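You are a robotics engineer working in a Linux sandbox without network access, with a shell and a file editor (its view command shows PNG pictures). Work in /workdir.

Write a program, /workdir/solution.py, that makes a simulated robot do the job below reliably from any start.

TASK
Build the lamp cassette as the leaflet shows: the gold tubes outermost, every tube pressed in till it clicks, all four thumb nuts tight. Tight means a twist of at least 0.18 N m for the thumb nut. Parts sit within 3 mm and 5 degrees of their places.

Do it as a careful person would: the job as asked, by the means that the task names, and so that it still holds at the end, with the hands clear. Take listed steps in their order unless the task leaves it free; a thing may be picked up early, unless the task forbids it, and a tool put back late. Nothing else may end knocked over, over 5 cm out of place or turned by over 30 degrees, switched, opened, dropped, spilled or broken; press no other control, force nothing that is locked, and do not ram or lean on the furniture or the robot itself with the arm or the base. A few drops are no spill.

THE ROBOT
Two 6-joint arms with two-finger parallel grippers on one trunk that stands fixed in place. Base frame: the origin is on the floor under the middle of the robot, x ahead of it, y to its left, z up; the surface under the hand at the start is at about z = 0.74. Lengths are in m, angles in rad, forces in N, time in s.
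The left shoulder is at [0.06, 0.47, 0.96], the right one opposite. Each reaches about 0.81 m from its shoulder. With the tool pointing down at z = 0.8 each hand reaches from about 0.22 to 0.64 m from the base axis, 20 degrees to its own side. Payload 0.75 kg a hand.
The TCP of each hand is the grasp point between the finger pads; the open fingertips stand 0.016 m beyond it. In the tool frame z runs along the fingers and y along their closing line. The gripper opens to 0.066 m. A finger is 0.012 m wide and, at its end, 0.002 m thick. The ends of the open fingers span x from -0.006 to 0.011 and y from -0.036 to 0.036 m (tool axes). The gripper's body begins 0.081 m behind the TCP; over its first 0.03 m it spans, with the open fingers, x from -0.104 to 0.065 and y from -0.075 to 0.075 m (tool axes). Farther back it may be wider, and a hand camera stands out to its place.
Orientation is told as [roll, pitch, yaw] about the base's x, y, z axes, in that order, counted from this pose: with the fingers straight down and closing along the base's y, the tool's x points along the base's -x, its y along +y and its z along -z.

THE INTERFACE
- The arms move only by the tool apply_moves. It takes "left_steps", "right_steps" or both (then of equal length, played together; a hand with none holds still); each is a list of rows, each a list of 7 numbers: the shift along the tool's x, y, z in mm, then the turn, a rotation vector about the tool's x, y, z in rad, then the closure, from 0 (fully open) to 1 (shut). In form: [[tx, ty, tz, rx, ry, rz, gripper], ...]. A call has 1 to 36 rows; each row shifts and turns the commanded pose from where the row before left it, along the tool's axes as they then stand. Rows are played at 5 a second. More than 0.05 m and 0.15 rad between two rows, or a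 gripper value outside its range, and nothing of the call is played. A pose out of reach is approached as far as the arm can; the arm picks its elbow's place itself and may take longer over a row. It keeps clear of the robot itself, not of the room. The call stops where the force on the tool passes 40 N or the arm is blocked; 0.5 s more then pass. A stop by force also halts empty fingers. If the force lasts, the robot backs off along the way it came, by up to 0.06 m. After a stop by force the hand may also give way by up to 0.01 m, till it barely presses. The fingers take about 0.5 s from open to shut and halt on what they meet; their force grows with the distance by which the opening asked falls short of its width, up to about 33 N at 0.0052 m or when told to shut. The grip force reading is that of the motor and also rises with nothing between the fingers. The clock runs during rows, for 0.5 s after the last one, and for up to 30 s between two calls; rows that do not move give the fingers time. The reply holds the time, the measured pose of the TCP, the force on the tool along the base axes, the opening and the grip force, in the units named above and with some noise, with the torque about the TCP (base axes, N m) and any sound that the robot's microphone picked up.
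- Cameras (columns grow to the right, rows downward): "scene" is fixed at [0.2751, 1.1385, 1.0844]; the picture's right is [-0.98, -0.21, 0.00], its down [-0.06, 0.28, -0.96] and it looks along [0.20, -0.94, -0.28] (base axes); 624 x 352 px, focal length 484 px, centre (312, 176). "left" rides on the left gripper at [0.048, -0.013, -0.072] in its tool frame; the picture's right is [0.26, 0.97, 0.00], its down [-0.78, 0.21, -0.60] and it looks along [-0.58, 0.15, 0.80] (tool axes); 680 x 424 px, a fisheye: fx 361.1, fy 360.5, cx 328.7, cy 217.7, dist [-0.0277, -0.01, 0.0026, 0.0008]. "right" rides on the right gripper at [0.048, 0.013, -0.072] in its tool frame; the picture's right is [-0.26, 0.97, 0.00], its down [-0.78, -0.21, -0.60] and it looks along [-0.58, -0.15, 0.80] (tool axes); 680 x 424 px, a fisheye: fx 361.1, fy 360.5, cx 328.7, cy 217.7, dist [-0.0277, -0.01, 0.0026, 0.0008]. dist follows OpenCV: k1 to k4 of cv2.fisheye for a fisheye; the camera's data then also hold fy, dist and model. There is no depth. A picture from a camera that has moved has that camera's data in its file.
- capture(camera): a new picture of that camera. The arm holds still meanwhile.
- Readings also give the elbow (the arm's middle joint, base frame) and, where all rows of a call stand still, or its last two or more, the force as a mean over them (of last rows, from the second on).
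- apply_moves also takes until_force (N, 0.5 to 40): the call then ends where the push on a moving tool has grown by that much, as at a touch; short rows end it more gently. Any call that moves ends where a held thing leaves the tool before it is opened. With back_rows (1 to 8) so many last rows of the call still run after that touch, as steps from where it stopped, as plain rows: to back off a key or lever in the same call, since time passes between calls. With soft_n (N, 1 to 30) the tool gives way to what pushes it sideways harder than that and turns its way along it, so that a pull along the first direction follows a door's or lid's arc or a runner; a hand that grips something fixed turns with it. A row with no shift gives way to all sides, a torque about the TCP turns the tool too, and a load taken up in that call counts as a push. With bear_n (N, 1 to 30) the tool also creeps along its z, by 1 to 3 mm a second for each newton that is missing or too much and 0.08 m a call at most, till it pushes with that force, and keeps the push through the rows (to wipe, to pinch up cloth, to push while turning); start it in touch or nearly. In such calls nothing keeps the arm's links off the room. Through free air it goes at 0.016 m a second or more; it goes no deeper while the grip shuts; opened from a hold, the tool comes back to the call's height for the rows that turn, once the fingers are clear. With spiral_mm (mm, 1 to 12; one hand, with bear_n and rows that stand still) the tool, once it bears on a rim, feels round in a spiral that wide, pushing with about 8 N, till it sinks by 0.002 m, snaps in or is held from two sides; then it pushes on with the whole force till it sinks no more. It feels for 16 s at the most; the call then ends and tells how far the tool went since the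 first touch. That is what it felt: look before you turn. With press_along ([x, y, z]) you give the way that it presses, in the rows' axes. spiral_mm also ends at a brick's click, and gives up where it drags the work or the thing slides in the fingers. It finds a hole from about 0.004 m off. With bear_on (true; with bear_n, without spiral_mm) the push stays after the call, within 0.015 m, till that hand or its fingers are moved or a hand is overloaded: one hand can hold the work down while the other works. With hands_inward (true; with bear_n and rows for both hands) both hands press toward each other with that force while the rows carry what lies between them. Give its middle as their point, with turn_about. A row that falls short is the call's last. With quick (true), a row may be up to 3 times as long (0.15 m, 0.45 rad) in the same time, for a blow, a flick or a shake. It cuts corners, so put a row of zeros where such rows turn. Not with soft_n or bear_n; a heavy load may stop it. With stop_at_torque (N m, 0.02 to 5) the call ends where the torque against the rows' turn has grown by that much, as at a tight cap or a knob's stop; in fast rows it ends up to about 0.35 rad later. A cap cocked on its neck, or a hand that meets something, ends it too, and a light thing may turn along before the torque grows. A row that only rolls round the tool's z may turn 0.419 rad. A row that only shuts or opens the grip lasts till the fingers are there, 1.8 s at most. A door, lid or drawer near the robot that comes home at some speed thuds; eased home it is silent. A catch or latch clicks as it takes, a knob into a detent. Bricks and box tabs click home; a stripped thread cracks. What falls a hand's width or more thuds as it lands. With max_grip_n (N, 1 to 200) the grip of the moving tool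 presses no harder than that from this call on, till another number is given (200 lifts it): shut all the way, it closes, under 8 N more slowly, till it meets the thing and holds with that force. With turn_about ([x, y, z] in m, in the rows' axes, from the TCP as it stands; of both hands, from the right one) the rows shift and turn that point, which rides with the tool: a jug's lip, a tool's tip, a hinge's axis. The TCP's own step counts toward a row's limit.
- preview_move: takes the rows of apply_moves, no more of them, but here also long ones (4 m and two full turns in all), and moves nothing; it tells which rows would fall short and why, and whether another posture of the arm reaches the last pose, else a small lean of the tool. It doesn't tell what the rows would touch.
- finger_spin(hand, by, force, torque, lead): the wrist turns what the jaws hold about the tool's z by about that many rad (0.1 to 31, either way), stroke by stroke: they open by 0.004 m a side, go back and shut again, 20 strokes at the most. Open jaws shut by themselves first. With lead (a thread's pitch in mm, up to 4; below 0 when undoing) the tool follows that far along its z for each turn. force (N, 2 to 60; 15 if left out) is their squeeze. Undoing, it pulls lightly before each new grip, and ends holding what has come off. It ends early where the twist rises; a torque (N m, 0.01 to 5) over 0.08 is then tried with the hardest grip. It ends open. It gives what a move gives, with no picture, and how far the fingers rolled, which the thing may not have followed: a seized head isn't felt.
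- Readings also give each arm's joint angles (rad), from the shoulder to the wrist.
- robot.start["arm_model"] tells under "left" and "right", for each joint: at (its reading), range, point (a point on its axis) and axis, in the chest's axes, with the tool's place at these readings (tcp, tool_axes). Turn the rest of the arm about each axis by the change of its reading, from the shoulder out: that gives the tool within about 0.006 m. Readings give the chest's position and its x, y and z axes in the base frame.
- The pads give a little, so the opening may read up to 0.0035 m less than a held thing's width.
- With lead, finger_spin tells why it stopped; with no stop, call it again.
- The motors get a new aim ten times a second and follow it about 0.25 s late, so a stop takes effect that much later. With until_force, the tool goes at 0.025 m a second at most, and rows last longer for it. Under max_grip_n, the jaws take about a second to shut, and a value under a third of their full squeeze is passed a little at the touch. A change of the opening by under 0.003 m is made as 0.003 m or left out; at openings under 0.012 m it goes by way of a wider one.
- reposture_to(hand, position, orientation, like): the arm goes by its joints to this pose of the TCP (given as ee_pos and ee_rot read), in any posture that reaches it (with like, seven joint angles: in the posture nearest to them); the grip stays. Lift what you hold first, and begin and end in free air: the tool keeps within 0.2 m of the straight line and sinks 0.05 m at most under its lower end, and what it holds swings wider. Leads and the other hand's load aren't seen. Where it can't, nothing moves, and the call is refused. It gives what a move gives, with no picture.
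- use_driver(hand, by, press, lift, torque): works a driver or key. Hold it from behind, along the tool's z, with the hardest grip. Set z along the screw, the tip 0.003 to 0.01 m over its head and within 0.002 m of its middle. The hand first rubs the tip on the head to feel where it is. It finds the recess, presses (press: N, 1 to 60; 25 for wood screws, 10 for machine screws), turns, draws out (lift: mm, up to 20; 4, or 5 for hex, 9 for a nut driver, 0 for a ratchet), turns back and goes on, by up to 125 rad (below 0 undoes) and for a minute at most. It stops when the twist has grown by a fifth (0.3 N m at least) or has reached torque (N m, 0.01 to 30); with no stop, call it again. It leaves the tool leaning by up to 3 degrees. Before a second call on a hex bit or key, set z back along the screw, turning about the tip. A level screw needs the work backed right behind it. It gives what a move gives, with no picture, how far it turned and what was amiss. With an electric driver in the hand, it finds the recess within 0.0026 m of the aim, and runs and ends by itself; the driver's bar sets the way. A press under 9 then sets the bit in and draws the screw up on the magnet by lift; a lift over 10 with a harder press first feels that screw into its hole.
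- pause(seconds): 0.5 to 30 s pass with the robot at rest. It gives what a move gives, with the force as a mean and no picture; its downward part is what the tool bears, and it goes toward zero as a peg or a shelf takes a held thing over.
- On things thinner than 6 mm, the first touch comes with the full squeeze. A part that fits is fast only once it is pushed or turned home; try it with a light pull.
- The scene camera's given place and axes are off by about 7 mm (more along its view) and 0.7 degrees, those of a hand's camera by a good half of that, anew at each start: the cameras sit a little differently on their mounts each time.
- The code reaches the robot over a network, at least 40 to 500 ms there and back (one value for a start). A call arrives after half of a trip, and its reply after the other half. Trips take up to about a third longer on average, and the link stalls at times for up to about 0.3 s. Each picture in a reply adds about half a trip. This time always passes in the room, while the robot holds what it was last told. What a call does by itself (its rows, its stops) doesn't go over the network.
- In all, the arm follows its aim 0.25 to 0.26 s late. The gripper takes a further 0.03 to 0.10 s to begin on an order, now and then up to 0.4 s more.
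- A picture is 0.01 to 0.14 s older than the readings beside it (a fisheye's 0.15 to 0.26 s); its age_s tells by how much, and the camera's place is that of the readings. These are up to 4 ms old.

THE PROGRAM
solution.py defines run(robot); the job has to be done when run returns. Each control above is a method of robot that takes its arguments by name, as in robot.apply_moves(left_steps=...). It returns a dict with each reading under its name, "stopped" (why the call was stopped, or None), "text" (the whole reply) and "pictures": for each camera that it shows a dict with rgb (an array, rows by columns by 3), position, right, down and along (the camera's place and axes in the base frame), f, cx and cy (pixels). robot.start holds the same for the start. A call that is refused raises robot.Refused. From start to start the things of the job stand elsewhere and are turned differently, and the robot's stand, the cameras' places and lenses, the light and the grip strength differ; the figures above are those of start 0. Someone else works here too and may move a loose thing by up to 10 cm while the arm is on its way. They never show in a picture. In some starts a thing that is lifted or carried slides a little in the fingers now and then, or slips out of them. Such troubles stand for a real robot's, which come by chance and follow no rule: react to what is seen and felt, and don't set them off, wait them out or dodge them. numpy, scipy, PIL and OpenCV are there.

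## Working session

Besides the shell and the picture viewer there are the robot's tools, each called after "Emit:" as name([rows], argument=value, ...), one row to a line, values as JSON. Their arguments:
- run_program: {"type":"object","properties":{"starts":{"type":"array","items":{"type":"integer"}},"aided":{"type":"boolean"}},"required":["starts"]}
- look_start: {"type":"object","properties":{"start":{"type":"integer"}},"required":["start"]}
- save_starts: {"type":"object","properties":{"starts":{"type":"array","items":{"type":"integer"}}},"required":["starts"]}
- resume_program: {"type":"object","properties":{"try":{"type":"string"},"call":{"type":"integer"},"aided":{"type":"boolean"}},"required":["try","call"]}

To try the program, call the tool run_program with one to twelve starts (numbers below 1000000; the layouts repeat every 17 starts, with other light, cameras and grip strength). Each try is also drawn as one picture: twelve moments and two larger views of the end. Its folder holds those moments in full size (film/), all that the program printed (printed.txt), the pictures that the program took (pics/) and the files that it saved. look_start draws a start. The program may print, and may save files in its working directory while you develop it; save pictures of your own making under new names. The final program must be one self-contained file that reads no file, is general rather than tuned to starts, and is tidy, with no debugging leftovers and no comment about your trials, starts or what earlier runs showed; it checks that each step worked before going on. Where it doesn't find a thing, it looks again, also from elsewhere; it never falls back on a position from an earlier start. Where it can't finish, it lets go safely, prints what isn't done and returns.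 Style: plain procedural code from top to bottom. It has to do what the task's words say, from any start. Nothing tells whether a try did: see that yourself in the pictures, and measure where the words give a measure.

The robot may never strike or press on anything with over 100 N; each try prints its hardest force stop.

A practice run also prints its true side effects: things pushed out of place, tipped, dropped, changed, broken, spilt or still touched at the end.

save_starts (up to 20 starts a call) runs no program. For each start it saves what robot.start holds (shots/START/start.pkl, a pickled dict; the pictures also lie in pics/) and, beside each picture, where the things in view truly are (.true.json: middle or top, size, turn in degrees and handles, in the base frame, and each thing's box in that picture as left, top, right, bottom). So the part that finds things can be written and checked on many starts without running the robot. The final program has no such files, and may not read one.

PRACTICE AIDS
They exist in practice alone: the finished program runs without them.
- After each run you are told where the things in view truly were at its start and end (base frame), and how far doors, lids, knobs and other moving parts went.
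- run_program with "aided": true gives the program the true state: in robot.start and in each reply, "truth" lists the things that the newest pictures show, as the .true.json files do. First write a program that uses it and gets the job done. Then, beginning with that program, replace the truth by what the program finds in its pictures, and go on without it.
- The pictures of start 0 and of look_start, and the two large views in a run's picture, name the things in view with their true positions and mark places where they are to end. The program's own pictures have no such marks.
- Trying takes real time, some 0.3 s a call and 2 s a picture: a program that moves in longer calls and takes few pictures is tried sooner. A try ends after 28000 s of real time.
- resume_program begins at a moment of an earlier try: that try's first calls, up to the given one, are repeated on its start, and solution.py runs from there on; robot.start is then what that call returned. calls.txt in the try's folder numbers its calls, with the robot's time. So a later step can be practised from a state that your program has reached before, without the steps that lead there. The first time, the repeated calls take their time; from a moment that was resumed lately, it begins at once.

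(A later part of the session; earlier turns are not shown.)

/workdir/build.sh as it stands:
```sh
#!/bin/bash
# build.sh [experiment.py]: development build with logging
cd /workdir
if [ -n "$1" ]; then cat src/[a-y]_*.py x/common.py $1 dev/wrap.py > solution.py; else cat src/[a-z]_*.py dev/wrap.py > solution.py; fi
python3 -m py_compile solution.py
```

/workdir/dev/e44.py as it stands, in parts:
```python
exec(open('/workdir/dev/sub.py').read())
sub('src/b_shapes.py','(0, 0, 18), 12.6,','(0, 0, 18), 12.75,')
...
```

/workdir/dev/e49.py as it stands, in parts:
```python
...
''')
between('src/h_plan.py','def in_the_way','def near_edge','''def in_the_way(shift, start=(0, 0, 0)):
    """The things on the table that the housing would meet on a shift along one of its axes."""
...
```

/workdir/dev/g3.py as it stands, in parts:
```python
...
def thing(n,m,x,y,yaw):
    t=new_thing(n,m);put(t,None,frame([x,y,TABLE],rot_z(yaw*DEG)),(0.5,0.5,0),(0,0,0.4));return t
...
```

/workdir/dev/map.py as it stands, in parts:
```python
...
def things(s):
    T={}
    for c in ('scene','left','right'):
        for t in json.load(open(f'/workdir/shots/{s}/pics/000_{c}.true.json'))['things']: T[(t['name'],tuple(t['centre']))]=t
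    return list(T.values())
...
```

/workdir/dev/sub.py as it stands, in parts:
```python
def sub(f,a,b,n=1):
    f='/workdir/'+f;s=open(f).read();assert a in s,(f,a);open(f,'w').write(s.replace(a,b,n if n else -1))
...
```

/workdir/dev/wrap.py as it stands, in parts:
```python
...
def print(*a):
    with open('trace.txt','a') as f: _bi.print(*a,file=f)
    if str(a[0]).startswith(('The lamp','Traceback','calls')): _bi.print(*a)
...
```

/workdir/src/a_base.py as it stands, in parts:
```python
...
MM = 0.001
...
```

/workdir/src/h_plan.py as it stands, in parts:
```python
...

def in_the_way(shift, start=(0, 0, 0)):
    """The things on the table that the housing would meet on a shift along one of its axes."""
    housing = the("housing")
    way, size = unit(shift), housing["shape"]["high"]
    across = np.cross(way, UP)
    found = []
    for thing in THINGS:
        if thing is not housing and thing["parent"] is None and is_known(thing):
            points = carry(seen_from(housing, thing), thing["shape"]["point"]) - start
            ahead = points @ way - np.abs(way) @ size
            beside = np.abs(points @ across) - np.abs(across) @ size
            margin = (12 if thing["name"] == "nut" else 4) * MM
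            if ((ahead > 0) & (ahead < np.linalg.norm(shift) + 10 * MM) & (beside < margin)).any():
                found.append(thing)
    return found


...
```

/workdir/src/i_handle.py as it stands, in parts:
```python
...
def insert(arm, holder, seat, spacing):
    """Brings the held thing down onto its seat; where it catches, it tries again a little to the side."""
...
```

```bash
cd /workdir; cat src/i_handle.py src/y_parts.py src/z_job.py
```

```text
# ---------------------------------------------------------------- taking and placing

# For each part: how far above its seat it can first catch on something, and how far above it comes to rest (mm).
CATCH = dict(ruby=(26, 0), gold=(26, 0), guard=(8.3, 0), cover=(STUD_HEIGHT, 0), nut=(STUD_HEIGHT - PLATE, 6.2))
# How much play a part has in its seat, along its own axes (mm).
PLAY = dict(ruby=(1, 0.2, 0.1), gold=(1, 0.2, 0.1), guard=(0.8, 1, 0.2), cover=(0.3, 0.3, 0.1), nut=(0.2, 0.2, 0.5))


def still_holds(arm):
    """Whether the fingers are still apart by the load's width; a load that is gone is forgotten."""
    if arm["load"] is not None and abs(arm["width"] - arm["held width"]) > 4 * MM:
        forget(arm["load"])
        arm["load"] = None
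    return arm["load"] is not None


def slack_of(thing):
    """Weights for doubts along the tool's axes: a picture tells little of where a held tube lies lengthwise."""
    return np.array([0.25 if thing["name"] in TUBES else 1, 1, 1])


def check_hold(view):
    """Fits the held thing to a picture, since it may have slid in the fingers."""
    arm, thing = view["arm"], view["arm"]["load"]
    if still_holds(arm):
        loosen(thing, slack_of(thing) * (0.15, 0.05, 0.15), (0.1, 0.3, 0.1), pose_of(arm))
        refit_or_moved(view, thing, slack_of(thing) * (3, 0.2, 3), (1, 6, 1), pose_of(arm))
    return still_holds(arm)


def take(arm, thing, grip, width):
    """Picks a thing up. False if it wasn't where it was expected, or isn't in the hand afterwards."""
    park(other_arm(arm))
    arm["grip"], planned = closure(opening_for(thing, width)), pose_of(thing) @ grip
    travel(arm, raised(planned, 0.07))
    may_have_slid(root_of(thing), 5)
    for height in (0.028, 0):
        view = look(arm)
        fit_fingers(view)
        if not spot(view, thing):
            return False
        tool = pose_of(thing) @ grip
        if np.linalg.norm((tool - planned)[:3, 3]) > 0.02 or np.linalg.norm(turn_of(inverse(tool) @ planned)) > 8 * DEG:
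            return False
        if not settle(arm, raised(tool, height), 1.5 * MM if height else 0.8 * MM):
            return False
    off = seen_from(arm, thing) @ grip
    set_opening(arm, 0)
    if abs(arm["width"] - width) > 4 * MM:
        set_opening(arm, opening_for(thing, width))
        may_have_slid(thing, 8)
        return False
    put(thing, arm, frame(off[:3, 3] * [1, 0, 1], rot_y(turn_of(off)[1])) @ inverse(grip))
    loosen(thing, slack_of(thing) * (0.8, 0.3, 0.8), (0.7, 1, 0.7), pose_of(arm))
    arm.update({"load": thing, "held width": arm["width"]})
    glide(arm, raised(pose_of(arm), 0.05))
    return check_hold(look(arm))


def tool_for(arm, pose):
    """The tool's pose that gives the held thing this pose."""
    return pose @ inverse(seen_from(arm, arm["load"]))


def let_go(arm):
    """Opens the fingers round a thing that rests, and lifts the hand off it."""
    set_opening(arm, opening_for(arm["load"], arm["held width"]))
    arm["load"] = None
    glide(arm, raised(pose_of(arm), 0.045))


def set_down(arm):
    """Puts what the hand holds onto a free place on the table."""
    thing = arm["load"]
    park(other_arm(arm))
    for _ in range(3):
        goal = free_place(arm, thing)
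        goal = goal @ best_turn(arm, thing, goal, seen_from(thing, arm), arm["held width"])[1]
        arrived = travel(arm, raised(tool_for(arm, goal), 5 * MM))
        if not check_hold(look(arm)):
            return
        if arrived:
            break
    sink(arm, 12 * MM)
    if still_holds(arm):
        let_go(arm)
        put(thing, None, goal, (4, 4, 0.2), (0.05, 0.05, 3 if thing["period"] else 0))
        spot(look(arm), thing)


def track_housing(view):
    """Fits the housing to a close picture, which may show too little of it to tell whether it is there."""
    may_have_slid(the("housing"), 0.3)
    refit(view, family(the("housing")))


def inspect_seat(arm, holder, close=True):
    """Fits the held thing and the place where it is to go to a new picture."""
    view = look(arm)
    if not check_hold(view):
        return False
    if close:
        track_housing(view)
    elif not spot(view, the("housing")):
        return False
    if holder["parent"] is not None:
        refit(view, family(holder), 0.35)
    return True


def clicked():
    heard = SESSION["heard"]
    return max(heard.rfind("snap"), heard.rfind("click")) > heard.rfind("pop")


def press_home(arm):
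    """Pushes the held tube down ever harder, till it has clicked."""
    aim = arm["aim"]
    for force in (8, 12, 16, 20, 24, 28):
        if clicked() or not play(arm, [aim + bearing_aim(arm, -force * UP)], 2, 0.3):
            break
    play(arm, [aim], 1, 0.3)
    return clicked()


def is_tipped(tube):
    """Whether an end of the held tube has caught on the housing's wall; the tube then lies farther that way."""
    slope = seen_from(the("housing"), tube)[2, 0]
    if abs(slope) < 2.5 * DEG:
        return False
    tube["base"] = tube["base"] @ frame([np.sign(slope) * 2.5 * MM, 0, 0])
    return True


def insert(arm, holder, seat, spacing):
    """Brings the held thing down onto its seat; where it catches, it tries again a little to the side."""
    thing = arm["load"]
    catch, rest = np.array(CATCH[thing["name"]]) * MM

    def height():
        return (seen_from(holder, thing) - seat)[2, 3] - rest

    for _ in range(2):
        arrived = settle(arm, tool_for(arm, raised(pose_of(holder) @ seat, catch + 7 * MM)), 1.5 * MM)
        if not (inspect_seat(arm, holder) and arrived):
            return False
    for attempt, angle in enumerate(RANDOM.uniform(0, 6.3) + 2.4 * np.arange(7)):
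        aside = frame(spacing * np.sqrt(attempt) * np.array([np.cos(angle), np.sin(angle), 0]))
        arrive(arm, tool_for(arm, raised(pose_of(holder) @ seat @ aside, catch + 0.7 * MM)))
        if thing["name"] in TUBES:
            sink(arm, 7 * MM)
            if not inspect_seat(arm, holder) or is_tipped(thing):
                return False
        sink(arm, height() + 2.3 * MM)
        if not still_holds(arm):
            return False
        if clicked() or height() < 3.5 * MM:
            return clicked() or inspect_seat(arm, holder) and height() < 3.5 * MM
    return False


def sits(view, thing):
    """Whether a picture shows a part in the seat where it was let go."""
    track_housing(view)
    memory, points = remember(), thing["shape"]["point"]
    if not refit_or_moved(view, thing, (3, 3, 3), (2, 2, 2 if thing["period"] else 0)):
        forget(thing)
        return False
    if np.abs(carry(inverse(thing["base"]) @ seen_from(thing["parent"], thing), points) - points).max() > 3.5 * MM:
        return False
    recall(memory)
    refit(view, [thing])
    return True


def place(arm, holder, seat, spacing):
    """Puts the held thing into its seat, lets go and checks that it sits there."""
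    thing = arm["load"]
    catch, rest = np.array(CATCH[thing["name"]]) * MM
    seat = seat @ best_turn(arm, thing, pose_of(holder) @ seat, seen_from(thing, arm), arm["held width"])[1]
    park(other_arm(arm))
    loosen(the("housing"), (2, 2, 0.1), (0.02, 0.02, 0.5))
    if holder["parent"] is not None:
        put(holder, holder["parent"], holder["base"], (0.6, 0.6, 0.3), (0, 0, 0.3))
    aside = np.eye(4)
    if thing["name"] == "cover":
        aside[0, 3] = -12 * MM if seen_from(thing, arm)[0, 0] > 0 else 36 * MM
    for height in (catch + 45 * MM if holder["parent"] is not None else 83 * MM, catch + 28 * MM):
        tool = tool_for(arm, raised(pose_of(holder) @ seat @ aside, height))
        (travel if miss(arm, tool) > 0.02 else arrive)(arm, tool)
        if not inspect_seat(arm, holder, close=False):
            return False
    SESSION["heard"] = ""
    if not (insert(arm, holder, seat, spacing) and (thing["name"] not in TUBES or press_home(arm))):
        return False
    let_go(arm)
    put(thing, holder, raised(seat, rest), PLAY[thing["name"]], (0, 0, 0.2 if thing["period"] else 0))
    thing["home"] = sits(look(arm), thing)
    return thing["home"]


# ---------------------------------------------------------------- moving the housing

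RUN_IN = 0.01
SWEEP = 0.08
DRAG = 15.0


def sweep(arm, start, shift, lean, flip):
    """Tool poses that take the fingertips along a level line by the waist and the wrist.
    The elbow stands still, since its friction would add to the force reading and use up the limit."""
    size, ahead = arm["hand"] + FINGERTIP * MM, unit(shift)
    middle = ahead * np.sin(lean) - UP * np.cos(lean)
    wrist = start + shift / 2 - size * middle - arm["shoulder"]
    tools = []
    for tips in np.linspace(start, start + shift, 8):
        pointing = middle
        for _ in range(4):
            excess = np.linalg.norm(tips - size * pointing - arm["shoulder"]) - np.linalg.norm(wrist)
            pointing = unit(pointing + unit(wrist) * excess / size)
        closing = flip * unit(np.cross(ahead, pointing))
        tools.append(frame(tips, np.c_[np.cross(closing, pointing), closing, pointing]) @ frame(-TIPS))
    return tools


def shove(arm, shift, from_inside=False):
    """Slides the housing along one of its axes with the tips of the open fingers: behind it, or inside its leading wall.
    The joints' aims allow for the drag, so that the soft arm pushes level and doesn't pin the housing down."""
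    housing, way = the("housing"), unit(shift)
    goal = carry(pose_of(housing), shift)
    if from_inside:
        wall, top = (97, COVER_SEAT) if way[0] else (109, GUARD_SEAT)
        touch = (way * (wall - 6) + (top - 14) * UP) * MM
    else:
        touch = -way * (np.abs(way) @ housing["shape"]["high"] + 6 * MM) + 28 * MM * UP

    def distance():
        return carry(inverse(pose_of(housing)), goal) @ way

    def stroke(style):
        pose, length = pose_of(housing), RUN_IN + np.clip(distance() + 4 * MM, MM, SWEEP)
        return sweep(arm, carry(pose, touch - RUN_IN * way), pose[:3, :3] @ way * length, *style)

    def effort(style):
        tools = stroke(style)
        return strain(arm, tools[0]) + strain(arm, tools[-1]) + crowding(arm, tools[0], OPENING, housing)

    park(other_arm(arm))
    for _ in range(6):
        if distance() < 10 * MM:
            break
        style = min([(lean * DEG, flip) for lean in (25, 22, 19) for flip in (1, -1)], key=effort)
        arm["grip"] = closure(0.063)
        travel(arm, raised(stroke(style)[0], 0.05))
        if not spot(look(arm), housing):
            break
        pose, tools = pose_of(housing), stroke(style)
        ahead = pose[:3, :3] @ way
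        if distance() < 10 * MM or miss(arm, raised(tools[0], 0.05)) > 0.02:
            continue
        if arrive(arm, tools[0]):
            goals = [arm["q"] + readings_for(arm, tool) - readings_for(arm, tools[0]) for tool in tools[1:]]
            lead = bearing_aim(arm, DRAG * ahead + 3 * UP) * [1, 1, 0, 1, 1, 1]
            play(arm, [aim + lead for aim in aims_along(arm, goals)], 1, 0.12)
            moved = (carry(seen_from(housing, arm), TIPS) - touch) @ way
            put(housing, None, pose @ frame(way * max(moved - 2 * MM, 0)), (5, 5, 0.2), (0.05, 0.05, 2))
            glide(arm, frame(-RUN_IN * ahead) @ pose_of(arm))
    look_towards(goal)


# ---------------------------------------------------------------- tightening

STROKE = 2.7
TIGHT = 0.18


def stance(arm, nut):
    """The tool upright round a nut, with its last joint at the start of a stroke."""
    above = carry(pose_of(nut), [0, 0, 22 * MM])
    return tool_at(above, readings_for(arm, tool_at(above))[5] + STROKE)


def twist_reading(arm):
    return -np.dot(SESSION["reply"][arm["name"] + "_torque"], pose_of(arm)[:3, 2])


def twists_on(arm, count):
    """Turns on in small steps, and gives the mean reading of the twist."""
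    readings = []
    for _ in range(count):
        roll(arm, 0.05)
        readings.append(twist_reading(arm))
    return np.mean(readings)


def sees_nut(view, nut):
    return spot(view, the("housing")) and refit(view, [nut])


def is_down(nut):
    return seen_from(nut["parent"], nut)[2, 3] < (PLATE + 4) * MM


def tighten(arm, nut):
    """Screws a nut down stroke by stroke, then twists it slowly till the measured twist is well over the mark."""
    park(other_arm(arm))
    arm["grip"], snug, best = closure(0.038), False, 0
    travel(arm, raised(stance(arm, nut), 0.03))
    loosen(the("housing"), (2, 2, 0.1), (0.02, 0.02, 0.5))
    view = look(arm)
    fit_fingers(view)
    if not sees_nut(view, nut):
        return False
    for _ in range(16):
        arrive(arm, stance(arm, nut))
        loosen(nut, (0.2, 0.2, 1), (0, 0, 0))
        if not sees_nut(look(arm), nut):
            return False
        if not settle(arm, stance(arm, nut), 1.5 * MM):
            continue
        snug = snug and is_down(nut)
        friction = twists_on(arm, 5) if snug else 0
        set_opening(arm, 0)
        if snug:
            for _ in range(6):
                best = max(best, twists_on(arm, 3) - friction)
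                if best > TIGHT + 0.1:
                    break
        if best < TIGHT + 0.04:
            snug = not roll(arm, STROKE - arm["aim"][5], stop_at_torque=0.12)
        set_opening(arm, 0.038)
        if best > TIGHT + 0.04:
            break
        roll(arm, -STROKE - arm["aim"][5])
    glide(arm, raised(pose_of(arm), 0.03))
    return best > TIGHT + 0.04


# ---------------------------------------------------------------- the job

def slot(number, height):
    return frame(np.array([0, (number - 2.5) * PITCH, height]) * MM)


def set_up(robot):
    SESSION.update(robot=robot, reply=robot.start, heard="")
    FILTER.update(x=np.zeros(0), P=np.zeros((0, 0)))
    THINGS.clear()
    for hand in HANDS:
        set_up_arm(robot.start, hand)
        fit_fingers(make_view(ARMS[hand], robot.start["pictures"][hand]), 7)
    housing, cradle = new_thing("housing", housing_shape(), 24), new_thing("cradle", cradle_shape(), 16)
    new_thing("guard", guard_shape(), 4)
    for yaw in (0, np.pi):
        new_thing("cover", cover_shape(), 3, 2 * np.pi)
        seat = frame(axes=rot_z(yaw)) @ frame(np.array([STUD_X - HOLE_X, 0, COVER_SEAT]) * MM)
        put(new_thing("studs", studs_shape()), housing, seat)
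    for _ in range(4):
        new_thing("nut", nut_shape(), 13, 0)
    for number in range(6):
        put(new_thing("tube", tube_shape("tube"), 8), cradle, slot(number, TUBE_IN_CRADLE), (1, 0.3, 0.2), (0, 0.1, 0.2))


def clear_way(shift):
    """Puts aside the nuts that lie in the housing's way."""
    for attempt in range(8):
        nuts = [thing for thing in in_the_way(shift) if thing["name"] == "nut"]
        plans = [grip + (arm, nut) for nut in nuts for arm in ARMS.values() for grip in grips_on(arm, nut, attempt // 4)]
        if not plans:
            return
        _, grip, width, arm, nut = min(plans, key=first)
        if take(arm, nut, grip, width):
            set_down(arm)
        search(nut)


def bring_housing_near():
    """Draws the housing to where the hands reach all of it, and keeps its way over to the right hand free."""
    housing = the("housing")
    for _ in range(5):
        search(housing)
        surplus = pose_of(housing)[0, 3] - max(near_edge() + 0.125, 0.36)
        if -0.02 < surplus < 0.015:
            break
        shift = first_leg(housing_axis([-surplus, 0, 0]) * abs(surplus))
        clear_way(shift)
        while in_the_way(shift) and np.linalg.norm(shift) > 0.015:
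            shift *= 0.9
        if in_the_way(shift):
            break
        shove(ARMS["left"], shift, from_inside=True)
    search(housing)
    clear_way(0.25 * housing_axis([0, -1, 0]))


def sort_tubes():
    """Tells the ruby tubes from the gold ones."""
    cradle, tubes = the("cradle"), named("tube")
    for attempt in range(4):
        search(cradle)
        view = look_towards(pose_of(cradle)[:3, 3] + RANDOM.normal(0, 0.03 * attempt, 3))
        colours = [colour_of(view, tube) for tube in tubes]
        if colours.count("ruby") == 4 and colours.count("gold") == 2:
            break
    missing = ["ruby"] * (4 - colours.count("ruby")) + ["gold"] * (2 - colours.count("gold"))
    if len(missing) != sum(colour not in TUBES for colour in colours):
        raise RuntimeError("the tubes' colours can't be told apart")
    for tube, colour in zip(tubes, colours):
        if colour not in TUBES:
            colour = missing.pop()
            forget(tube)
        tube.update(name=colour, shape=tube_shape(colour))


def plan_part(parts, holder, seat, failures):
    """The best choice of one of these parts and of an arm: cost, grip, width, shift of the housing, arm and part.
    As a last resort a part is only picked up, to be put down where it can be taken better."""
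    plans = []
    for thing in parts:
        for arm in ARMS.values():
            grips = grips_on(arm, thing, failures)
            if grips:
                plan = with_best_shift(arm, lambda: best_grip(arm, thing, grips, pose_of(holder) @ seat), thing)
                plans += [plan + (arm, thing), (grips[0][0] + HOPELESS, *grips[0][1:], None, arm, thing)]
    return min(plans, key=first, default=(np.inf,))


def deliver(arm, holder, seat):
    """Takes the held part to its seat; the other hand first pushes the housing within reach if need be."""
    def cost():
        return best_turn(arm, arm["load"], pose_of(holder) @ seat, seen_from(arm["load"], arm), arm["held width"])[:1]

    for spacing in np.linspace(0.75, 1.6, 7) * MM:
        search(the("housing"))
        if not still_holds(arm):
            return False
        effort, shift = with_best_shift(arm, cost)
        if np.isinf(effort):
            break
        if shift is not None:
            shove(other_arm(arm), shift)
        elif place(arm, holder, seat, spacing):
            return True
    if still_holds(arm):
        set_down(arm)
    return False


def install(name, holder, seat):
    """Fits one part of this kind into a seat; a part that has been touched is the one that it goes on with."""
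    parts = [thing for thing in named(name) if not thing["home"]]
    for failures in range(8):
        for thing in [the("housing")] + parts:
            search(root_of(thing))
        cost, *plan = plan_part(parts, holder, seat, failures)
        if np.isinf(cost):
            raise RuntimeError("a %s part is out of reach" % name)
        grip, width, _, arm, thing = plan
        parts = [thing]
        if take(arm, thing, grip, width) and deliver(arm, holder, seat):
            return
    raise RuntimeError("a %s part won't go into its seat" % name)


def plan_twist(nut):
    """The arm that is best placed to tighten a nut: cost, shift of the housing and arm."""
    def cost(arm):
        return min(strain(arm, tool_at(pose_of(nut)[:3, 3] + 22 * MM * UP, yaw)) for yaw in (-np.pi / 2, np.pi / 2)),
    return min((with_best_shift(arm, lambda: cost(arm)) + (arm,) for arm in ARMS.values()), key=first)


def tighten_nut(nut):
    for _ in range(5):
        search(the("housing"))
        cost, shift, arm = plan_twist(nut)
        if shift is not None:
            shove(other_arm(arm), shift)
        elif cost < HOPELESS and tighten(arm, nut):
            nut["tight"] = True
            return
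    raise RuntimeError("a thumb nut won't tighten")


def build():
    housing = the("housing")
    survey()
    bring_housing_near()
    sort_tubes()
    for number in (1, 2, 3, 4):
        install("ruby", housing, slot(number, TUBE_IN_CLIPS))
    for number in (0, 5):
        install("gold", housing, slot(number, TUBE_IN_CLIPS))
    install("guard", housing, frame([0, 0, GUARD_SEAT * MM]))
    ends = sorted(named("studs"), key=lambda studs: -pose_of(studs)[:2, 3].sum())
    for studs in ends:
        install("cover", studs, np.eye(4))
    for studs in ends:
        for y in (-STUD_Y, STUD_Y):
            install("nut", studs, frame(np.array([HOLE_X, y, PLATE]) * MM))
    for nut in sorted(named("nut"), key=lambda nut: np.linalg.norm(pose_of(nut)[:3, 3] - ARMS["left"]["shoulder"])):
        tighten_nut(nut)


def run(robot):
    set_up(robot)
    try:
        build()
        print("The lamp cassette is built.")
    except (RuntimeError, robot.Refused) as trouble:
        print("The lamp cassette isn't finished:", trouble)
        print("Not in place:", [thing["name"] for thing in named("tube", *GRIPS) if not thing["home"]])
        print("Thumb nuts not tight:", sum(not nut["tight"] for nut in named("nut")))
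    for arm in ARMS.values():
        if still_holds(arm):
            set_down(arm)
        park(arm)
```

```bash
cd /workdir; cat dev/plan3.py; cat dev/sub.py; ./build.sh; (OMP_NUM_THREADS=1 timeout 560 python3 dev/plan3.py 0 75 > x/p3a.txt 2>&1 &  OMP_NUM_THREADS=1 timeout 560 python3 dev/plan3.py 75 150 > x/p3b.txt 2>&1; wait); wc -l x/p3a.txt x/p3b.txt; grep -ci fail x/p3a.txt x/p3b.txt; tail -3 x/p3a.txt
```

```text
# dry run of the planner on the true layouts
exec(open('/workdir/dev/core.py').read());exec(open('/workdir/src/z_job.py').read())
sys.path.insert(0,'dev');import map as M
class R: pass
def shove(arm,shift,from_inside=False):
    H=the('housing');H['base']=H['base']@frame(shift);print('[shove %s %.0f -> %s]'%(arm['name'][0],np.linalg.norm(shift)/MM,pose_of(H)[:2,3]),end=' ')
def take(arm,thing,grip,width):
    put(thing,arm,inverse(grip));arm.update({'load':thing,'held width':width,'width':width});arm['g']=grip;return True
def set_down(arm):
    th=arm['load'];g=free_place(arm,th);put(th,None,g);arm['load']=None;print('[aside %s]'%g[:2,3],end=' ')
def place(arm,holder,seat,sp):
    th=arm['load'];put(th,holder,seat);th['home']=True;arm['load']=None;return True
_pp=plan_part
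def plan_part(name,holder,seat,f):
    p=_pp(name,holder,seat,f);name=name[0]['name']
    if len(p)>1 and p[1] is not None: print('%s%s:%.0f/%d/%d'%(name[0],p[4]['name'][0].upper(),p[0],round(np.degrees(np.arcsin(p[1][2,0]))*-1),p[2]/MM),end=' ')
    return p
def still_holds(arm): return arm['load'] is not None
def tighten(arm,nut): print('T%s:%.0f'%(arm['name'][0].upper(),plan_twist(nut)[0]),end=' ');return True
def survey(): pass
def sort_tubes():
    for t,c in zip(named('tube'),['ruby']*4+['gold']*2): t['name']=c

E=[255,295,200,255,300,205,250,205,195,245,300,250,295,260,300,185,200]
KINDS=('housing','cradle','guard','cover','nut')
BASE=[{k:[np.array([t['centre'][0]-E[s]*MM,t['centre'][1],t['yaw']*DEG]) for t in M.things(s) if k in t['name']] for k in KINDS} for s in range(17)]
POOL=[n-[0,b['cradle'][0][1],0] for b in BASE for n in b['nut']]
HALF=dict(housing=(125,117),cradle=(97,104),guard=(78,112),cover=(27,112),nut=(13,13))
def rect(k,p): return ((p[0]*1000,p[1]*1000),(2*HALF[k][0]+8,2*HALF[k][1]+8),p[2]/DEG)
def layout(seed):
    g=np.random.default_rng(seed);edge=g.uniform(0.18,0.305)
    while True:
        b=BASE[g.integers(17)];dy=g.normal(0,0.025);out=[]
        for k in KINDS:
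            for p0 in b[k]:
                for _ in range(60):
                    p=p0+[edge,dy,0]+g.normal(0,[0.02,0.015,5*DEG])
                    if k=='housing': p[2]+=g.integers(4)*np.pi/2
                    if k in('guard','cover') and g.random()<0.3: p[2]=g.uniform(-3.14,3.14)
                    if k=='nut': p=POOL[g.integers(len(POOL))]+[edge,out[1][1][1],0]+g.normal(0,[0.02,0.025,0])
                    box=cv2.boxPoints(rect(k,p))/1000
                    if box[:,0].min()>edge and np.hypot(p[0]-0.06,abs(p[1])-0.47)<(0.7 if k!='housing' else 9) and not any(cv2.rotatedRectangleIntersection(rect(k,p),rect(*o))[0] for o in out): out.append((k,p));break
                else: break
            else: continue
            break
        if len(out)==9: return edge,out
r=R();r.start=pickle.load(open('shots/0/start.pkl','rb'));fit_fingers=lambda *a:None
for s in (range(int(sys.argv[1]),int(sys.argv[2])) if sys.argv[1]!='-' else map(int,sys.argv[2:])):
    set_up(r);FILTER['x'][:]=0;t0=time.time();edge,L=layout(s);g=bench_grid(MAP_CELL);bare=np.uint8((g[...,0]>edge)&(g[...,1]<0.8)&(g[...,1]>-0.55)&~((g[...,0]>edge+0.42)&(np.abs(g[...,1]-0.07)<0.24)))
    for k,p in L:
        th=next(t for t in named(k) if t['base'] is None);put(th,None,lying(th,p,p[2]));cv2.fillConvexPoly(bare,np.int32((cv2.boxPoints(rect(k,p))/1000-BENCH[0])/MAP_CELL)[:,::-1],0)
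    for th in THINGS: th['trust']=1
    SESSION['bare']=bare>0;print(s,'e%.0f'%(edge/MM),end=': ')
    try: build()
    except RuntimeError as e: print('FAIL',e,' '.join('%s(%.0f %.0f %.0f)'%(k[:2],p[0]/MM,p[1]/MM,p[2]/DEG) for k,p in L),end='')
    print(' %.0fs'%(time.time()-t0),flush=True)
def sub(f,a,b,n=1):
    f='/workdir/'+f;s=open(f).read();assert a in s,(f,a);open(f,'w').write(s.replace(a,b,n if n else -1))
def between(f,a,b,new):
    f='/workdir/'+f;s=open(f).read();i=s.index(a);j=s.index(b,i+1) if b else len(s);open(f,'w').write(s[:i]+new+s[j:])
   75 x/p3a.txt
   75 x/p3b.txt
  150 total
x/p3a.txt:0
x/p3b.txt:2
72 e285: [shove l 22 -> [0.41 0.09]] rL:0/0/11 rL:0/0/11 rL:0/0/11 rL:1/5/11 gL:2/0/11 gL:10/5/11 gR:14/20/11 [shove l 75 -> [0.41 0.02]] cL:1/-5/52 cR:3/-10/52 nL:0/5/25 nL:0/-5/25 nL:3/20/25 nL:15/-15/25 [shove r 150 -> [0.42 0.17]] TL:0 TL:0 TL:0 [shove l 165 -> [0.4 0. ]] TR:0  6s
73 e242: [shove l 99 -> [0.37 0.03]] rL:2/5/11 rL:0/5/11 rL:0/0/11 rL:0/-5/11 gL:5/-15/11 gL:0/0/11 gR:3/-15/38 cL:5/-20/52 cR:0/0/52 nL:18/30/25 nL:1/-10/25 nL:0/-5/25 nL:1/-10/25 TL:0 TL:0 TL:2 [shove l 45 -> [ 0.37 -0.01]] TR:0  5s
74 e292: [shove l 102 -> [0.42 0.05]] rL:3/10/11 rL:1/10/11 rL:0/0/11 rL:0/0/11 gL:11/-20/11 gL:6/-10/11 gR:9/-25/11 cL:0/0/52 cR:13/10/16 nL:0/5/25 nL:0/-5/25 nL:1/-10/25 nL:25/30/25 [shove r 30 -> [0.43 0.08]] TL:0 TL:0 TR:0 [shove l 75 -> [0.41 0.01]] TR:0  6s
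```

```bash
cd /workdir; grep -i fail x/p3b.txt; (OMP_NUM_THREADS=1 timeout 500 python3 dev/plan2.py $(seq 0 16) 2>&1 | cut -c1-330)
```

```text
83 e220: [aside [0.33 0.41]] rL:7/-20/11 rL:3/10/11 rL:1/10/11 rL:0/0/11 gL:16/20/11 gL:0/0/11 gR:16/10/11 [shove l 210 -> [ 0.52 -0.12]] cR:18/20/52 [shove l 165 -> [ 0.54 -0.28]] cL:20/15/52 [shove r 300 -> [0.5  0.02]] nL:60/-5/25 [aside [0.34 0.48]] nL:61/-10/25 [aside [0.34 0.48]] nL:61/-10/25 [aside [0.34 0.48]] nL:64/-15/25 [aside [0.34 0.48]] nL:64/-20/25 [aside [0.34 0.48]] nL:69/-20/25 [aside [0.34 0.48]] nL:61/-5/25 [aside [0.34 0.48]] nL:67/5/25 [aside [0.34 0.48]] FAIL a nut part won't go into its seat ho(494 90 7) cr(487 346 -97) gu(426 -158 -113) co(540 592 104) co(515 -413 -53) nu(298 225 142) nu(278 523 -170) nu(274 351 18) nu(269 203 -133) 13s
95 e248: [aside [0.31 0.35]] rL:4/15/11 rL:2/15/11 rL:0/5/11 rL:0/0/11 gL:9/-20/11 gL:0/0/11 gR:16/10/38 [shove l 195 -> [ 0.5 -0.1]] cR:13/-5/52 [shove l 135 -> [ 0.52 -0.23]] cL:63/-15/52 [aside [0.36 0.69]] cL:62/-10/52 [aside [0.36 0.69]] cL:61/-5/52 [aside [0.36 0.69]] cL:62/-10/52 [aside [0.36 0.69]] cL:64/-10/52 [aside [0.36 0.69]] cL:64/15/52 [aside [0.36 0.69]] cL:67/5/52 [aside [0.36 0.69]] cL:65/0/52 [aside [0.36 0.69]] FAIL a cover part won't go into its seat ho(481 95 457) cr(473 346 -91) gu(406 -146 -107) co(623 609 37) co(567 -412 155) nu(298 152 -77) nu(458 614 158) nu(279 479 -104) nu(323 429 -161) 8s
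0: [aside [0.45 0.45]] [aside [0.52 0.44]] [shove l 106 -> [0.38 0.05]] rL:0/0/11 rL:0/0/11 rL:0/5/11 rL:2/-15/11 gL:0/0/11 gL:4/15/11 gR:5/-20/38 cL:4/-20/52 cR:1/10/52 nL:13/30/25 nL:0/0/25 nL:0/-5/25 nL:1/-10/25 TL:0 TL:0 TL:0 [shove l 90 -> [ 0.38 -0.04]] TR:0  6s
1: [aside [0.35 0.45]] [shove l 116 -> [0.42 0.11]] rL:0/0/11 rL:0/0/11 rL:0/0/11 rL:0/5/11 gL:1/5/11 gL:6/5/11 gR:13/15/11 [shove l 105 -> [0.41 0.  ]] cL:0/0/52 cR:0/0/52 nL:1/5/25 nL:0/-5/25 nL:6/25/25 nL:18/25/25 [shove r 120 -> [0.42 0.12]] TL:0 TL:0 TL:0 [shove l 120 -> [0.41 0.  ]] TR:0  6s
2: [aside [0.29 0.42]] [shove l 73 -> [0.36 0.06]] rL:0/0/11 rL:0/0/11 rL:0/0/11 rL:1/0/11 gL:0/0/11 gL:1/10/11 gR:3/20/11 cL:0/0/52 cR:1/-10/52 nL:0/-5/25 nL:1/-10/25 nL:1/-10/25 nL:8/25/25 TL:0 TL:0 TR:0 TR:3  5s
3: [shove l 80 -> [0.38 0.1 ]] rL:0/0/11 rL:0/0/11 rL:0/0/11 rL:0/-5/11 gL:0/0/11 gL:0/5/11 gR:12/10/11 [shove l 90 -> [0.38 0.01]] cL:0/0/52 cR:1/5/52 nL:0/-5/25 nL:0/-5/25 nL:4/20/25 nL:65/35/25 [shove r 60 -> [0.38 0.07]] TL:0 TL:0 TR:0 [shove l 45 -> [0.38 0.03]] TR:0  5s
4: [shove l 78 -> [0.43 0.16]] rL:0/0/11 rL:0/0/11 rL:0/0/11 rL:0/0/11 gL:1/10/11 gL:2/0/11 gR:53/35/11 [shove l 90 -> [0.41 0.07]] cL:0/0/52 cR:1/0/52 nL:0/0/25 nL:0/5/25 nL:0/-5/25 nL:13/15/25 [shove r 90 -> [0.43 0.16]] TL:0 TL:0 TL:0 [shove l 120 -> [0.41 0.04]] TR:3  5s
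5: [aside [0.27 0.34]] [shove l 83 -> [0.36 0.04]] rL:0/0/11 rL:0/0/11 rL:0/0/11 rL:1/5/11 gL:0/0/11 gL:1/10/11 gR:2/15/11 cL:1/10/52 cR:1/5/52 nL:0/-5/25 nL:0/5/25 nL:2/-15/25 nL:14/-20/25 [shove r 45 -> [0.36 0.08]] TL:0 TL:0 TR:0 [shove l 60 -> [0.36 0.02]] TR:0  6s
6: [aside [0.31 0.5 ]] [shove l 110 -> [0.38 0.05]] rL:0/0/11 rL:0/0/11 rL:0/5/11 rL:1/10/11 gL:0/0/11 gL:4/15/11 gR:3/-15/11 cL:0/0/52 cR:0/0/52 nL:0/-5/25 nL:1/-10/25 nL:1/-10/25 nL:16/30/25 TL:0 TL:0 TR:0 TR:0  5s
7: [aside [0.32 0.55]] [aside [0.27 0.42]] [shove l 83 -> [0.36 0.1 ]] rL:0/0/11 rL:0/-5/11 rL:1/-10/11 rL:1/-10/11 gL:0/0/11 gL:0/0/11 gR:12/10/11 [shove l 90 -> [0.36 0.01]] cL:0/0/52 cR:1/-10/52 nL:1/-10/25 nL:1/-15/25 nL:4/-20/25 nL:17/25/25 [shove r 60 -> [0.36 0.07]] TL:0 TL:0 TR:0 [shove l 45 -> [0.36 0.03]] TR:0  6s
8: [aside [ 0.25 -0.31]] [aside [0.3  0.29]] [shove l 86 -> [0.36 0.08]] rL:0/0/11 rL:0/0/11 rL:0/0/11 rL:0/-5/11 gL:0/0/11 gL:0/0/11 gR:10/-25/11 cL:0/-5/52 cR:2/0/52 nL:0/-5/25 nL:1/-10/25 nL:1/-10/25 nR:2/-15/25 TL:0 TL:0 TR:0 [shove l 75 -> [0.37 0.01]] TR:0  9s
9: [aside [0.31 0.44]] [shove l 142 -> [0.37 0.1 ]] rL:0/0/11 rL:0/0/11 rL:0/0/11 rL:0/0/11 gL:0/5/11 gL:1/5/11 gR:12/10/11 [shove l 105 -> [ 0.37 -0.  ]] cL:12/-10/52 [shove r 75 -> [0.37 0.07]] cR:5/15/52 nL:6/25/25 nL:0/-5/25 nL:1/-10/25 nL:1/-10/25 TL:0 TL:0 TL:0 [shove l 120 -> [ 0.37 -0.05]] TR:0  6s
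10: [shove l 56 -> [0.43 0.1 ]] rL:0/0/11 rL:0/0/11 rL:0/0/11 rL:1/10/11 gL:2/0/11 gL:11/5/11 gR:16/20/11 [shove l 90 -> [0.43 0.01]] cL:0/0/52 cR:7/-10/52 nL:1/5/25 nL:0/-5/25 nL:8/25/25 nL:18/25/25 [shove r 120 -> [0.42 0.13]] TL:0 TL:0 TL:0 [shove l 165 -> [ 0.43 -0.04]] TR:0  6s
11: [shove l 109 -> [0.38 0.07]] rL:0/0/11 rL:0/0/11 rL:0/0/11 rL:0/0/11 gL:1/10/11 gL:1/5/11 gR:8/25/38 cL:3/-15/52 cR:11/0/52 [shove l 75 -> [0.36 0.  ]] nL:19/25/25 [shove r 75 -> [0.38 0.07]] nL:1/-10/25 nL:1/-10/25 nL:1/-10/25 TL:0 TR:0 TL:10 [shove l 45 -> [0.37 0.03]] TR:0  7s
12: [shove l 101 -> [0.42 0.15]] rL:0/0/11 rL:0/0/11 rL:0/0/11 rL:0/0/11 gL:1/5/11 gL:3/5/11 gR:32/-30/38 [shove l 150 -> [0.45 0.01]] cL:0/0/52 cR:1/5/52 nL:0/5/25 nL:0/-5/25 nL:13/-10/25 [shove r 105 -> [0.43 0.11]] nL:11/30/25 TL:0 TL:0 TR:0 [shove l 300 -> [ 0.49 -0.18]] TR:2  6s
13: [aside [ 0.32 -0.39]] [shove l 97 -> [0.39 0.02]] rL:0/0/11 rL:0/5/11 rL:1/10/11 rL:2/-15/11 gL:0/0/11 gL:4/15/11 gR:2/15/11 cL:0/0/52 cR:0/0/52 nL:0/-5/25 nL:1/-10/25 nR:1/-10/25 nL:25/30/25 [shove r 30 -> [0.38 0.05]] TL:0 TL:0 TR:0 [shove l 60 -> [ 0.39 -0.01]] TR:0  6s
14: [aside [0.36 0.28]] [aside [0.37 0.35]] [shove l 91 -> [0.43 0.09]] rL:1/10/11 rL:0/5/11 rL:0/0/11 rL:0/0/11 gL:4/10/11 gL:3/5/11 gR:13/10/11 [shove l 120 -> [ 0.42 -0.03]] cL:15/-15/52 [shove r 150 -> [0.43 0.12]] cR:17/20/52 [shove l 75 -> [0.42 0.04]] nL:18/25/25 [shove r 75 -> [0.43 0.12]] nL:0/-5/25 nL:0/-5/25 nL:0/-5/2
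15: [shove l 35 -> [0.36 0.15]] rL:0/-5/11 rL:1/-10/11 rL:1/-10/11 rL:2/-15/11 gL:0/0/11 gL:0/0/11 gR:13/5/11 [shove l 150 -> [0.36 0.  ]] cR:11/-10/52 [shove l 60 -> [ 0.36 -0.06]] cL:1/5/52 nL:15/15/25 [shove r 165 -> [0.36 0.11]] nL:2/-15/25 nL:3/-20/25 nL:4/-20/25 TL:0 TR:0 TL:0 [shove r 60 -> [0.36 0.17]] TL:2  8s
16: [shove l 39 -> [0.36 0.07]] rL:0/0/11 rL:0/0/11 rL:0/-5/11 rL:1/-10/11 gL:2/-15/11 gL:0/0/11 gR:9/20/38 cL:3/5/52 cR:9/0/52 [shove l 30 -> [0.36 0.04]] nL:11/30/25 nL:1/-10/25 nL:1/-15/25 nL:1/-15/25 TL:0 TL:0 TL:0 [shove l 60 -> [ 0.36 -0.02]] TR:0  6s
```

```bash
cd /workdir; cat > dev/e50.py <<'EOF'
exec(open('/workdir/dev/sub.py').read())
sub('src/h_plan.py','''def in_the_way(shift, start=(0, 0, 0)):
    """The things on the table that the housing would meet on a shift along one of its axes."""''',
'''def in_the_way(shift, start=(0, 0, 0), graze=0.0):
    """The things on the table that the housing would meet on a shift along one of its axes.
    It may brush the guard or a cover aside by as much as graze."""''')
sub('src/h_plan.py','''            margin = (12 if thing["name"] == "nut" else 4) * MM
''','''            margin = dict(nut=12 * MM, cradle=4 * MM).get(thing["name"], 4 * MM - graze)
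''')
sub('src/z_job.py','''        while in_the_way(shift) and np.linalg.norm(shift) > 0.015:
            shift *= 0.9
        if in_the_way(shift):
            break
''','''        graze = 0.03 if surplus > 0.05 else 0
        while in_the_way(shift, graze=graze) and np.linalg.norm(shift) > 0.015:
            shift *= 0.9
        if in_the_way(shift, graze=graze):
            break
''')
EOF
python3 dev/e50.py; ./build.sh; OMP_NUM_THREADS=1 python3 dev/plan3.py - 83 95 89 99 120 140 | cut -c1-400; (OMP_NUM_THREADS=1 timeout 520 python3 dev/plan3.py 150 220 > x/p3a.txt 2>&1 &  OMP_NUM_THREADS=1 timeout 520 python3 dev/plan3.py 220 290 > x/p3b.txt 2>&1; wait); wc -l x/p3a.txt x/p3b.txt; grep -i fail x/p3a.txt x/p3b.txt
```

```text
83 e220: [aside [0.33 0.41]] [shove l 134 -> [0.36 0.07]] rL:0/5/11 rL:0/0/11 rL:0/0/11 rL:0/-5/11 gL:2/5/11 gL:0/0/11 gR:8/25/38 cL:1/-5/52 cR:1/10/52 nL:4/20/25 nL:1/-10/25 nL:1/-10/25 nL:1/-15/25 TL:0 TL:0 TL:0 [shove l 135 -> [ 0.38 -0.06]] TR:0  6s
95 e248: [aside [0.31 0.35]] [shove l 106 -> [0.38 0.08]] rL:0/0/11 rL:0/0/11 rL:0/0/11 rL:0/-5/11 gL:0/5/11 gL:0/0/11 gR:11/10/11 [shove l 75 -> [0.38 0.01]] cL:3/-15/52 cR:0/0/52 nL:0/0/25 nL:1/-10/25 nL:7/25/25 nL:16/20/25 [shove r 90 -> [0.37 0.1 ]] TL:0 TL:0 TR:0 [shove l 105 -> [ 0.39 -0.01]] TR:0  6s
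89 e252: [aside [0.34 0.38]] [shove l 81 -> [0.38 0.2 ]] [aside [0.45 0.66]] rL:0/0/11 rL:0/0/11 rL:0/0/11 rL:0/-5/11 gL:0/0/11 gL:0/0/11 gR:47/-30/11 [shove l 165 -> [0.36 0.04]] cL:3/-20/52 cR:2/5/52 nL:12/30/25 nL:0/-5/25 nL:1/-10/25 nL:1/-10/25 TL:0 TL:0 TL:1 TR:7  7s
99 e243: [shove l 15 -> [0.48 0.16]] [aside [0.35 0.62]] [shove l 108 -> [0.38 0.13]] rL:0/0/11 rL:0/0/11 rL:0/0/11 rL:0/-5/11 gL:0/0/11 gL:0/0/11 gR:14/15/38 [shove l 135 -> [ 0.42 -0.  ]] cL:0/0/52 cR:0/0/52 nL:0/-5/25 nL:1/-10/25 nL:13/-10/25 [shove r 105 -> [0.39 0.1 ]] nL:6/20/25 TL:0 TL:0 TR:0 [shove r 90 -> [0.36 0.18]] TL:0  7s
120 e287: [shove l 60 -> [0.42 0.19]] [aside [0.35 0.4 ]] rL:0/0/11 rL:0/0/11 rL:0/0/11 rL:0/0/11 gL:0/0/11 gL:2/0/11 gR:43/35/11 [shove l 90 -> [0.39 0.1 ]] cL:0/0/52 cR:1/5/52 nL:0/-5/25 nL:0/-5/25 nL:1/-10/25 nL:5/20/25 TL:0 TR:0 TL:0 [shove l 30 -> [0.39 0.08]] TR:2  6s
140 e263: [shove l 157 -> [0.4  0.03]] rL:0/0/11 rL:0/5/11 rL:1/10/11 rL:3/10/11 gL:0/0/11 gL:7/20/11 gR:3/15/38 cR:12/-5/52 [shove l 90 -> [ 0.37 -0.06]] cL:0/0/52 nL:53/40/25 [shove r 75 -> [0.39 0.01]] nL:3/20/25 nL:1/-10/25 nL:1/-10/25 TL:0 TL:0 [shove l 150 -> [ 0.35 -0.13]] TR:5 TR:0  7s
   70 x/p3a.txt
   70 x/p3b.txt
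  140 total
x/p3a.txt:158 e301: [shove l 15 -> [0.52 0.06]] [aside [0.41 0.54]] [aside [0.36 0.59]] [shove l 90 -> [0.44 0.09]] rL:0/0/11 rL:0/0/11 rL:0/0/11 rL:0/5/11 gL:0/0/11 gL:3/10/11 gR:14/15/38 [shove l 75 -> [0.41 0.02]] cL:17/-25/52 [shove r 75 -> [0.44 0.09]] cR:23/5/52 [shove l 105 -> [ 0.4 -0. ]] nL:28/30/25 [shove r 105 -> [0.44 0.09]] nL:3/15/25 nL:0/-5/25 nL:1/-10/25 TL:0 TL:0 FAIL a thumb nut won't tighten ho(525 77 160) cr(513 342 -91) gu(491 -193 52) co(496 572 -153) co(567 -400 -63) nu(354 476 -75) nu(358 188 -133) nu(381 154 135) nu(437 467 92) 9s
x/p3a.txt:218 e303: rL:0/0/11 rL:0/0/11 rL:0/0/11 rL:0/0/11 gL:0/5/11 gL:1/5/11 gR:27/-25/11 [shove l 195 -> [ 0.44 -0.02]] cR:13/-10/52 [shove l 120 -> [ 0.43 -0.14]] cL:12/5/52 [shove r 120 -> [ 0.44 -0.02]] nL:18/20/25 [shove r 195 -> [0.44 0.17]] nL:0/-5/25 nL:1/-10/25 FAIL a nut part is out of reach ho(444 173 358) cr(516 401 -90) gu(522 -73 83) co(523 650 -77) co(463 -303 -69) nu(373 355 -140) nu(336 480 -179) nu(600 195 -135) nu(361 534 -132) 10s
```

```bash
cd /workdir; python3 - <<'EOF'
import sys;sys.path.insert(0,'dev');import map as M
E=[255,295,200,255,300,205,250,205,195,245,300,250,295,260,300,185,200]
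for s in range(17):
    T=M.things(s)
    h=[t for t in T if 'housing' in t['name']][0]
    print(s,E[s],[round(c) for c in h['centre'][:2]] if abs(h['centre'][0])>5 else h['centre'],round(h['yaw']),round((h['yaw']+45)%90-45))
EOF
```

```text
0 255 [0.486, 0.05, 0.771] 180 0
1 295 [0.536, 0.099, 0.771] -94 -4
2 200 [0.433, 0.06, 0.771] -92 -2
3 255 [0.46, 0.1, 0.771] -90 0
4 300 [0.503, 0.149, 0.771] 80 -10
5 205 [0.443, 0.047, 0.771] -85 5
6 250 [0.485, 0.032, 0.771] -97 -7
7 205 [0.443, 0.106, 0.771] -88 2
8 195 [0.446, 0.093, 0.771] -84 6
9 245 [0.512, 0.107, 0.771] 1 1
10 300 [0.481, 0.097, 0.771] -89 1
11 250 [0.484, 0.038, 0.771] -19 -19
12 295 [0.521, 0.173, 0.771] -79 11
13 260 [0.482, 0.03, 0.771] -85 5
14 300 [0.516, 0.086, 0.771] -1 -1
15 185 [0.325, 0.153, 0.771] 179 -1
16 200 [0.399, 0.074, 0.771] -1 -1
```

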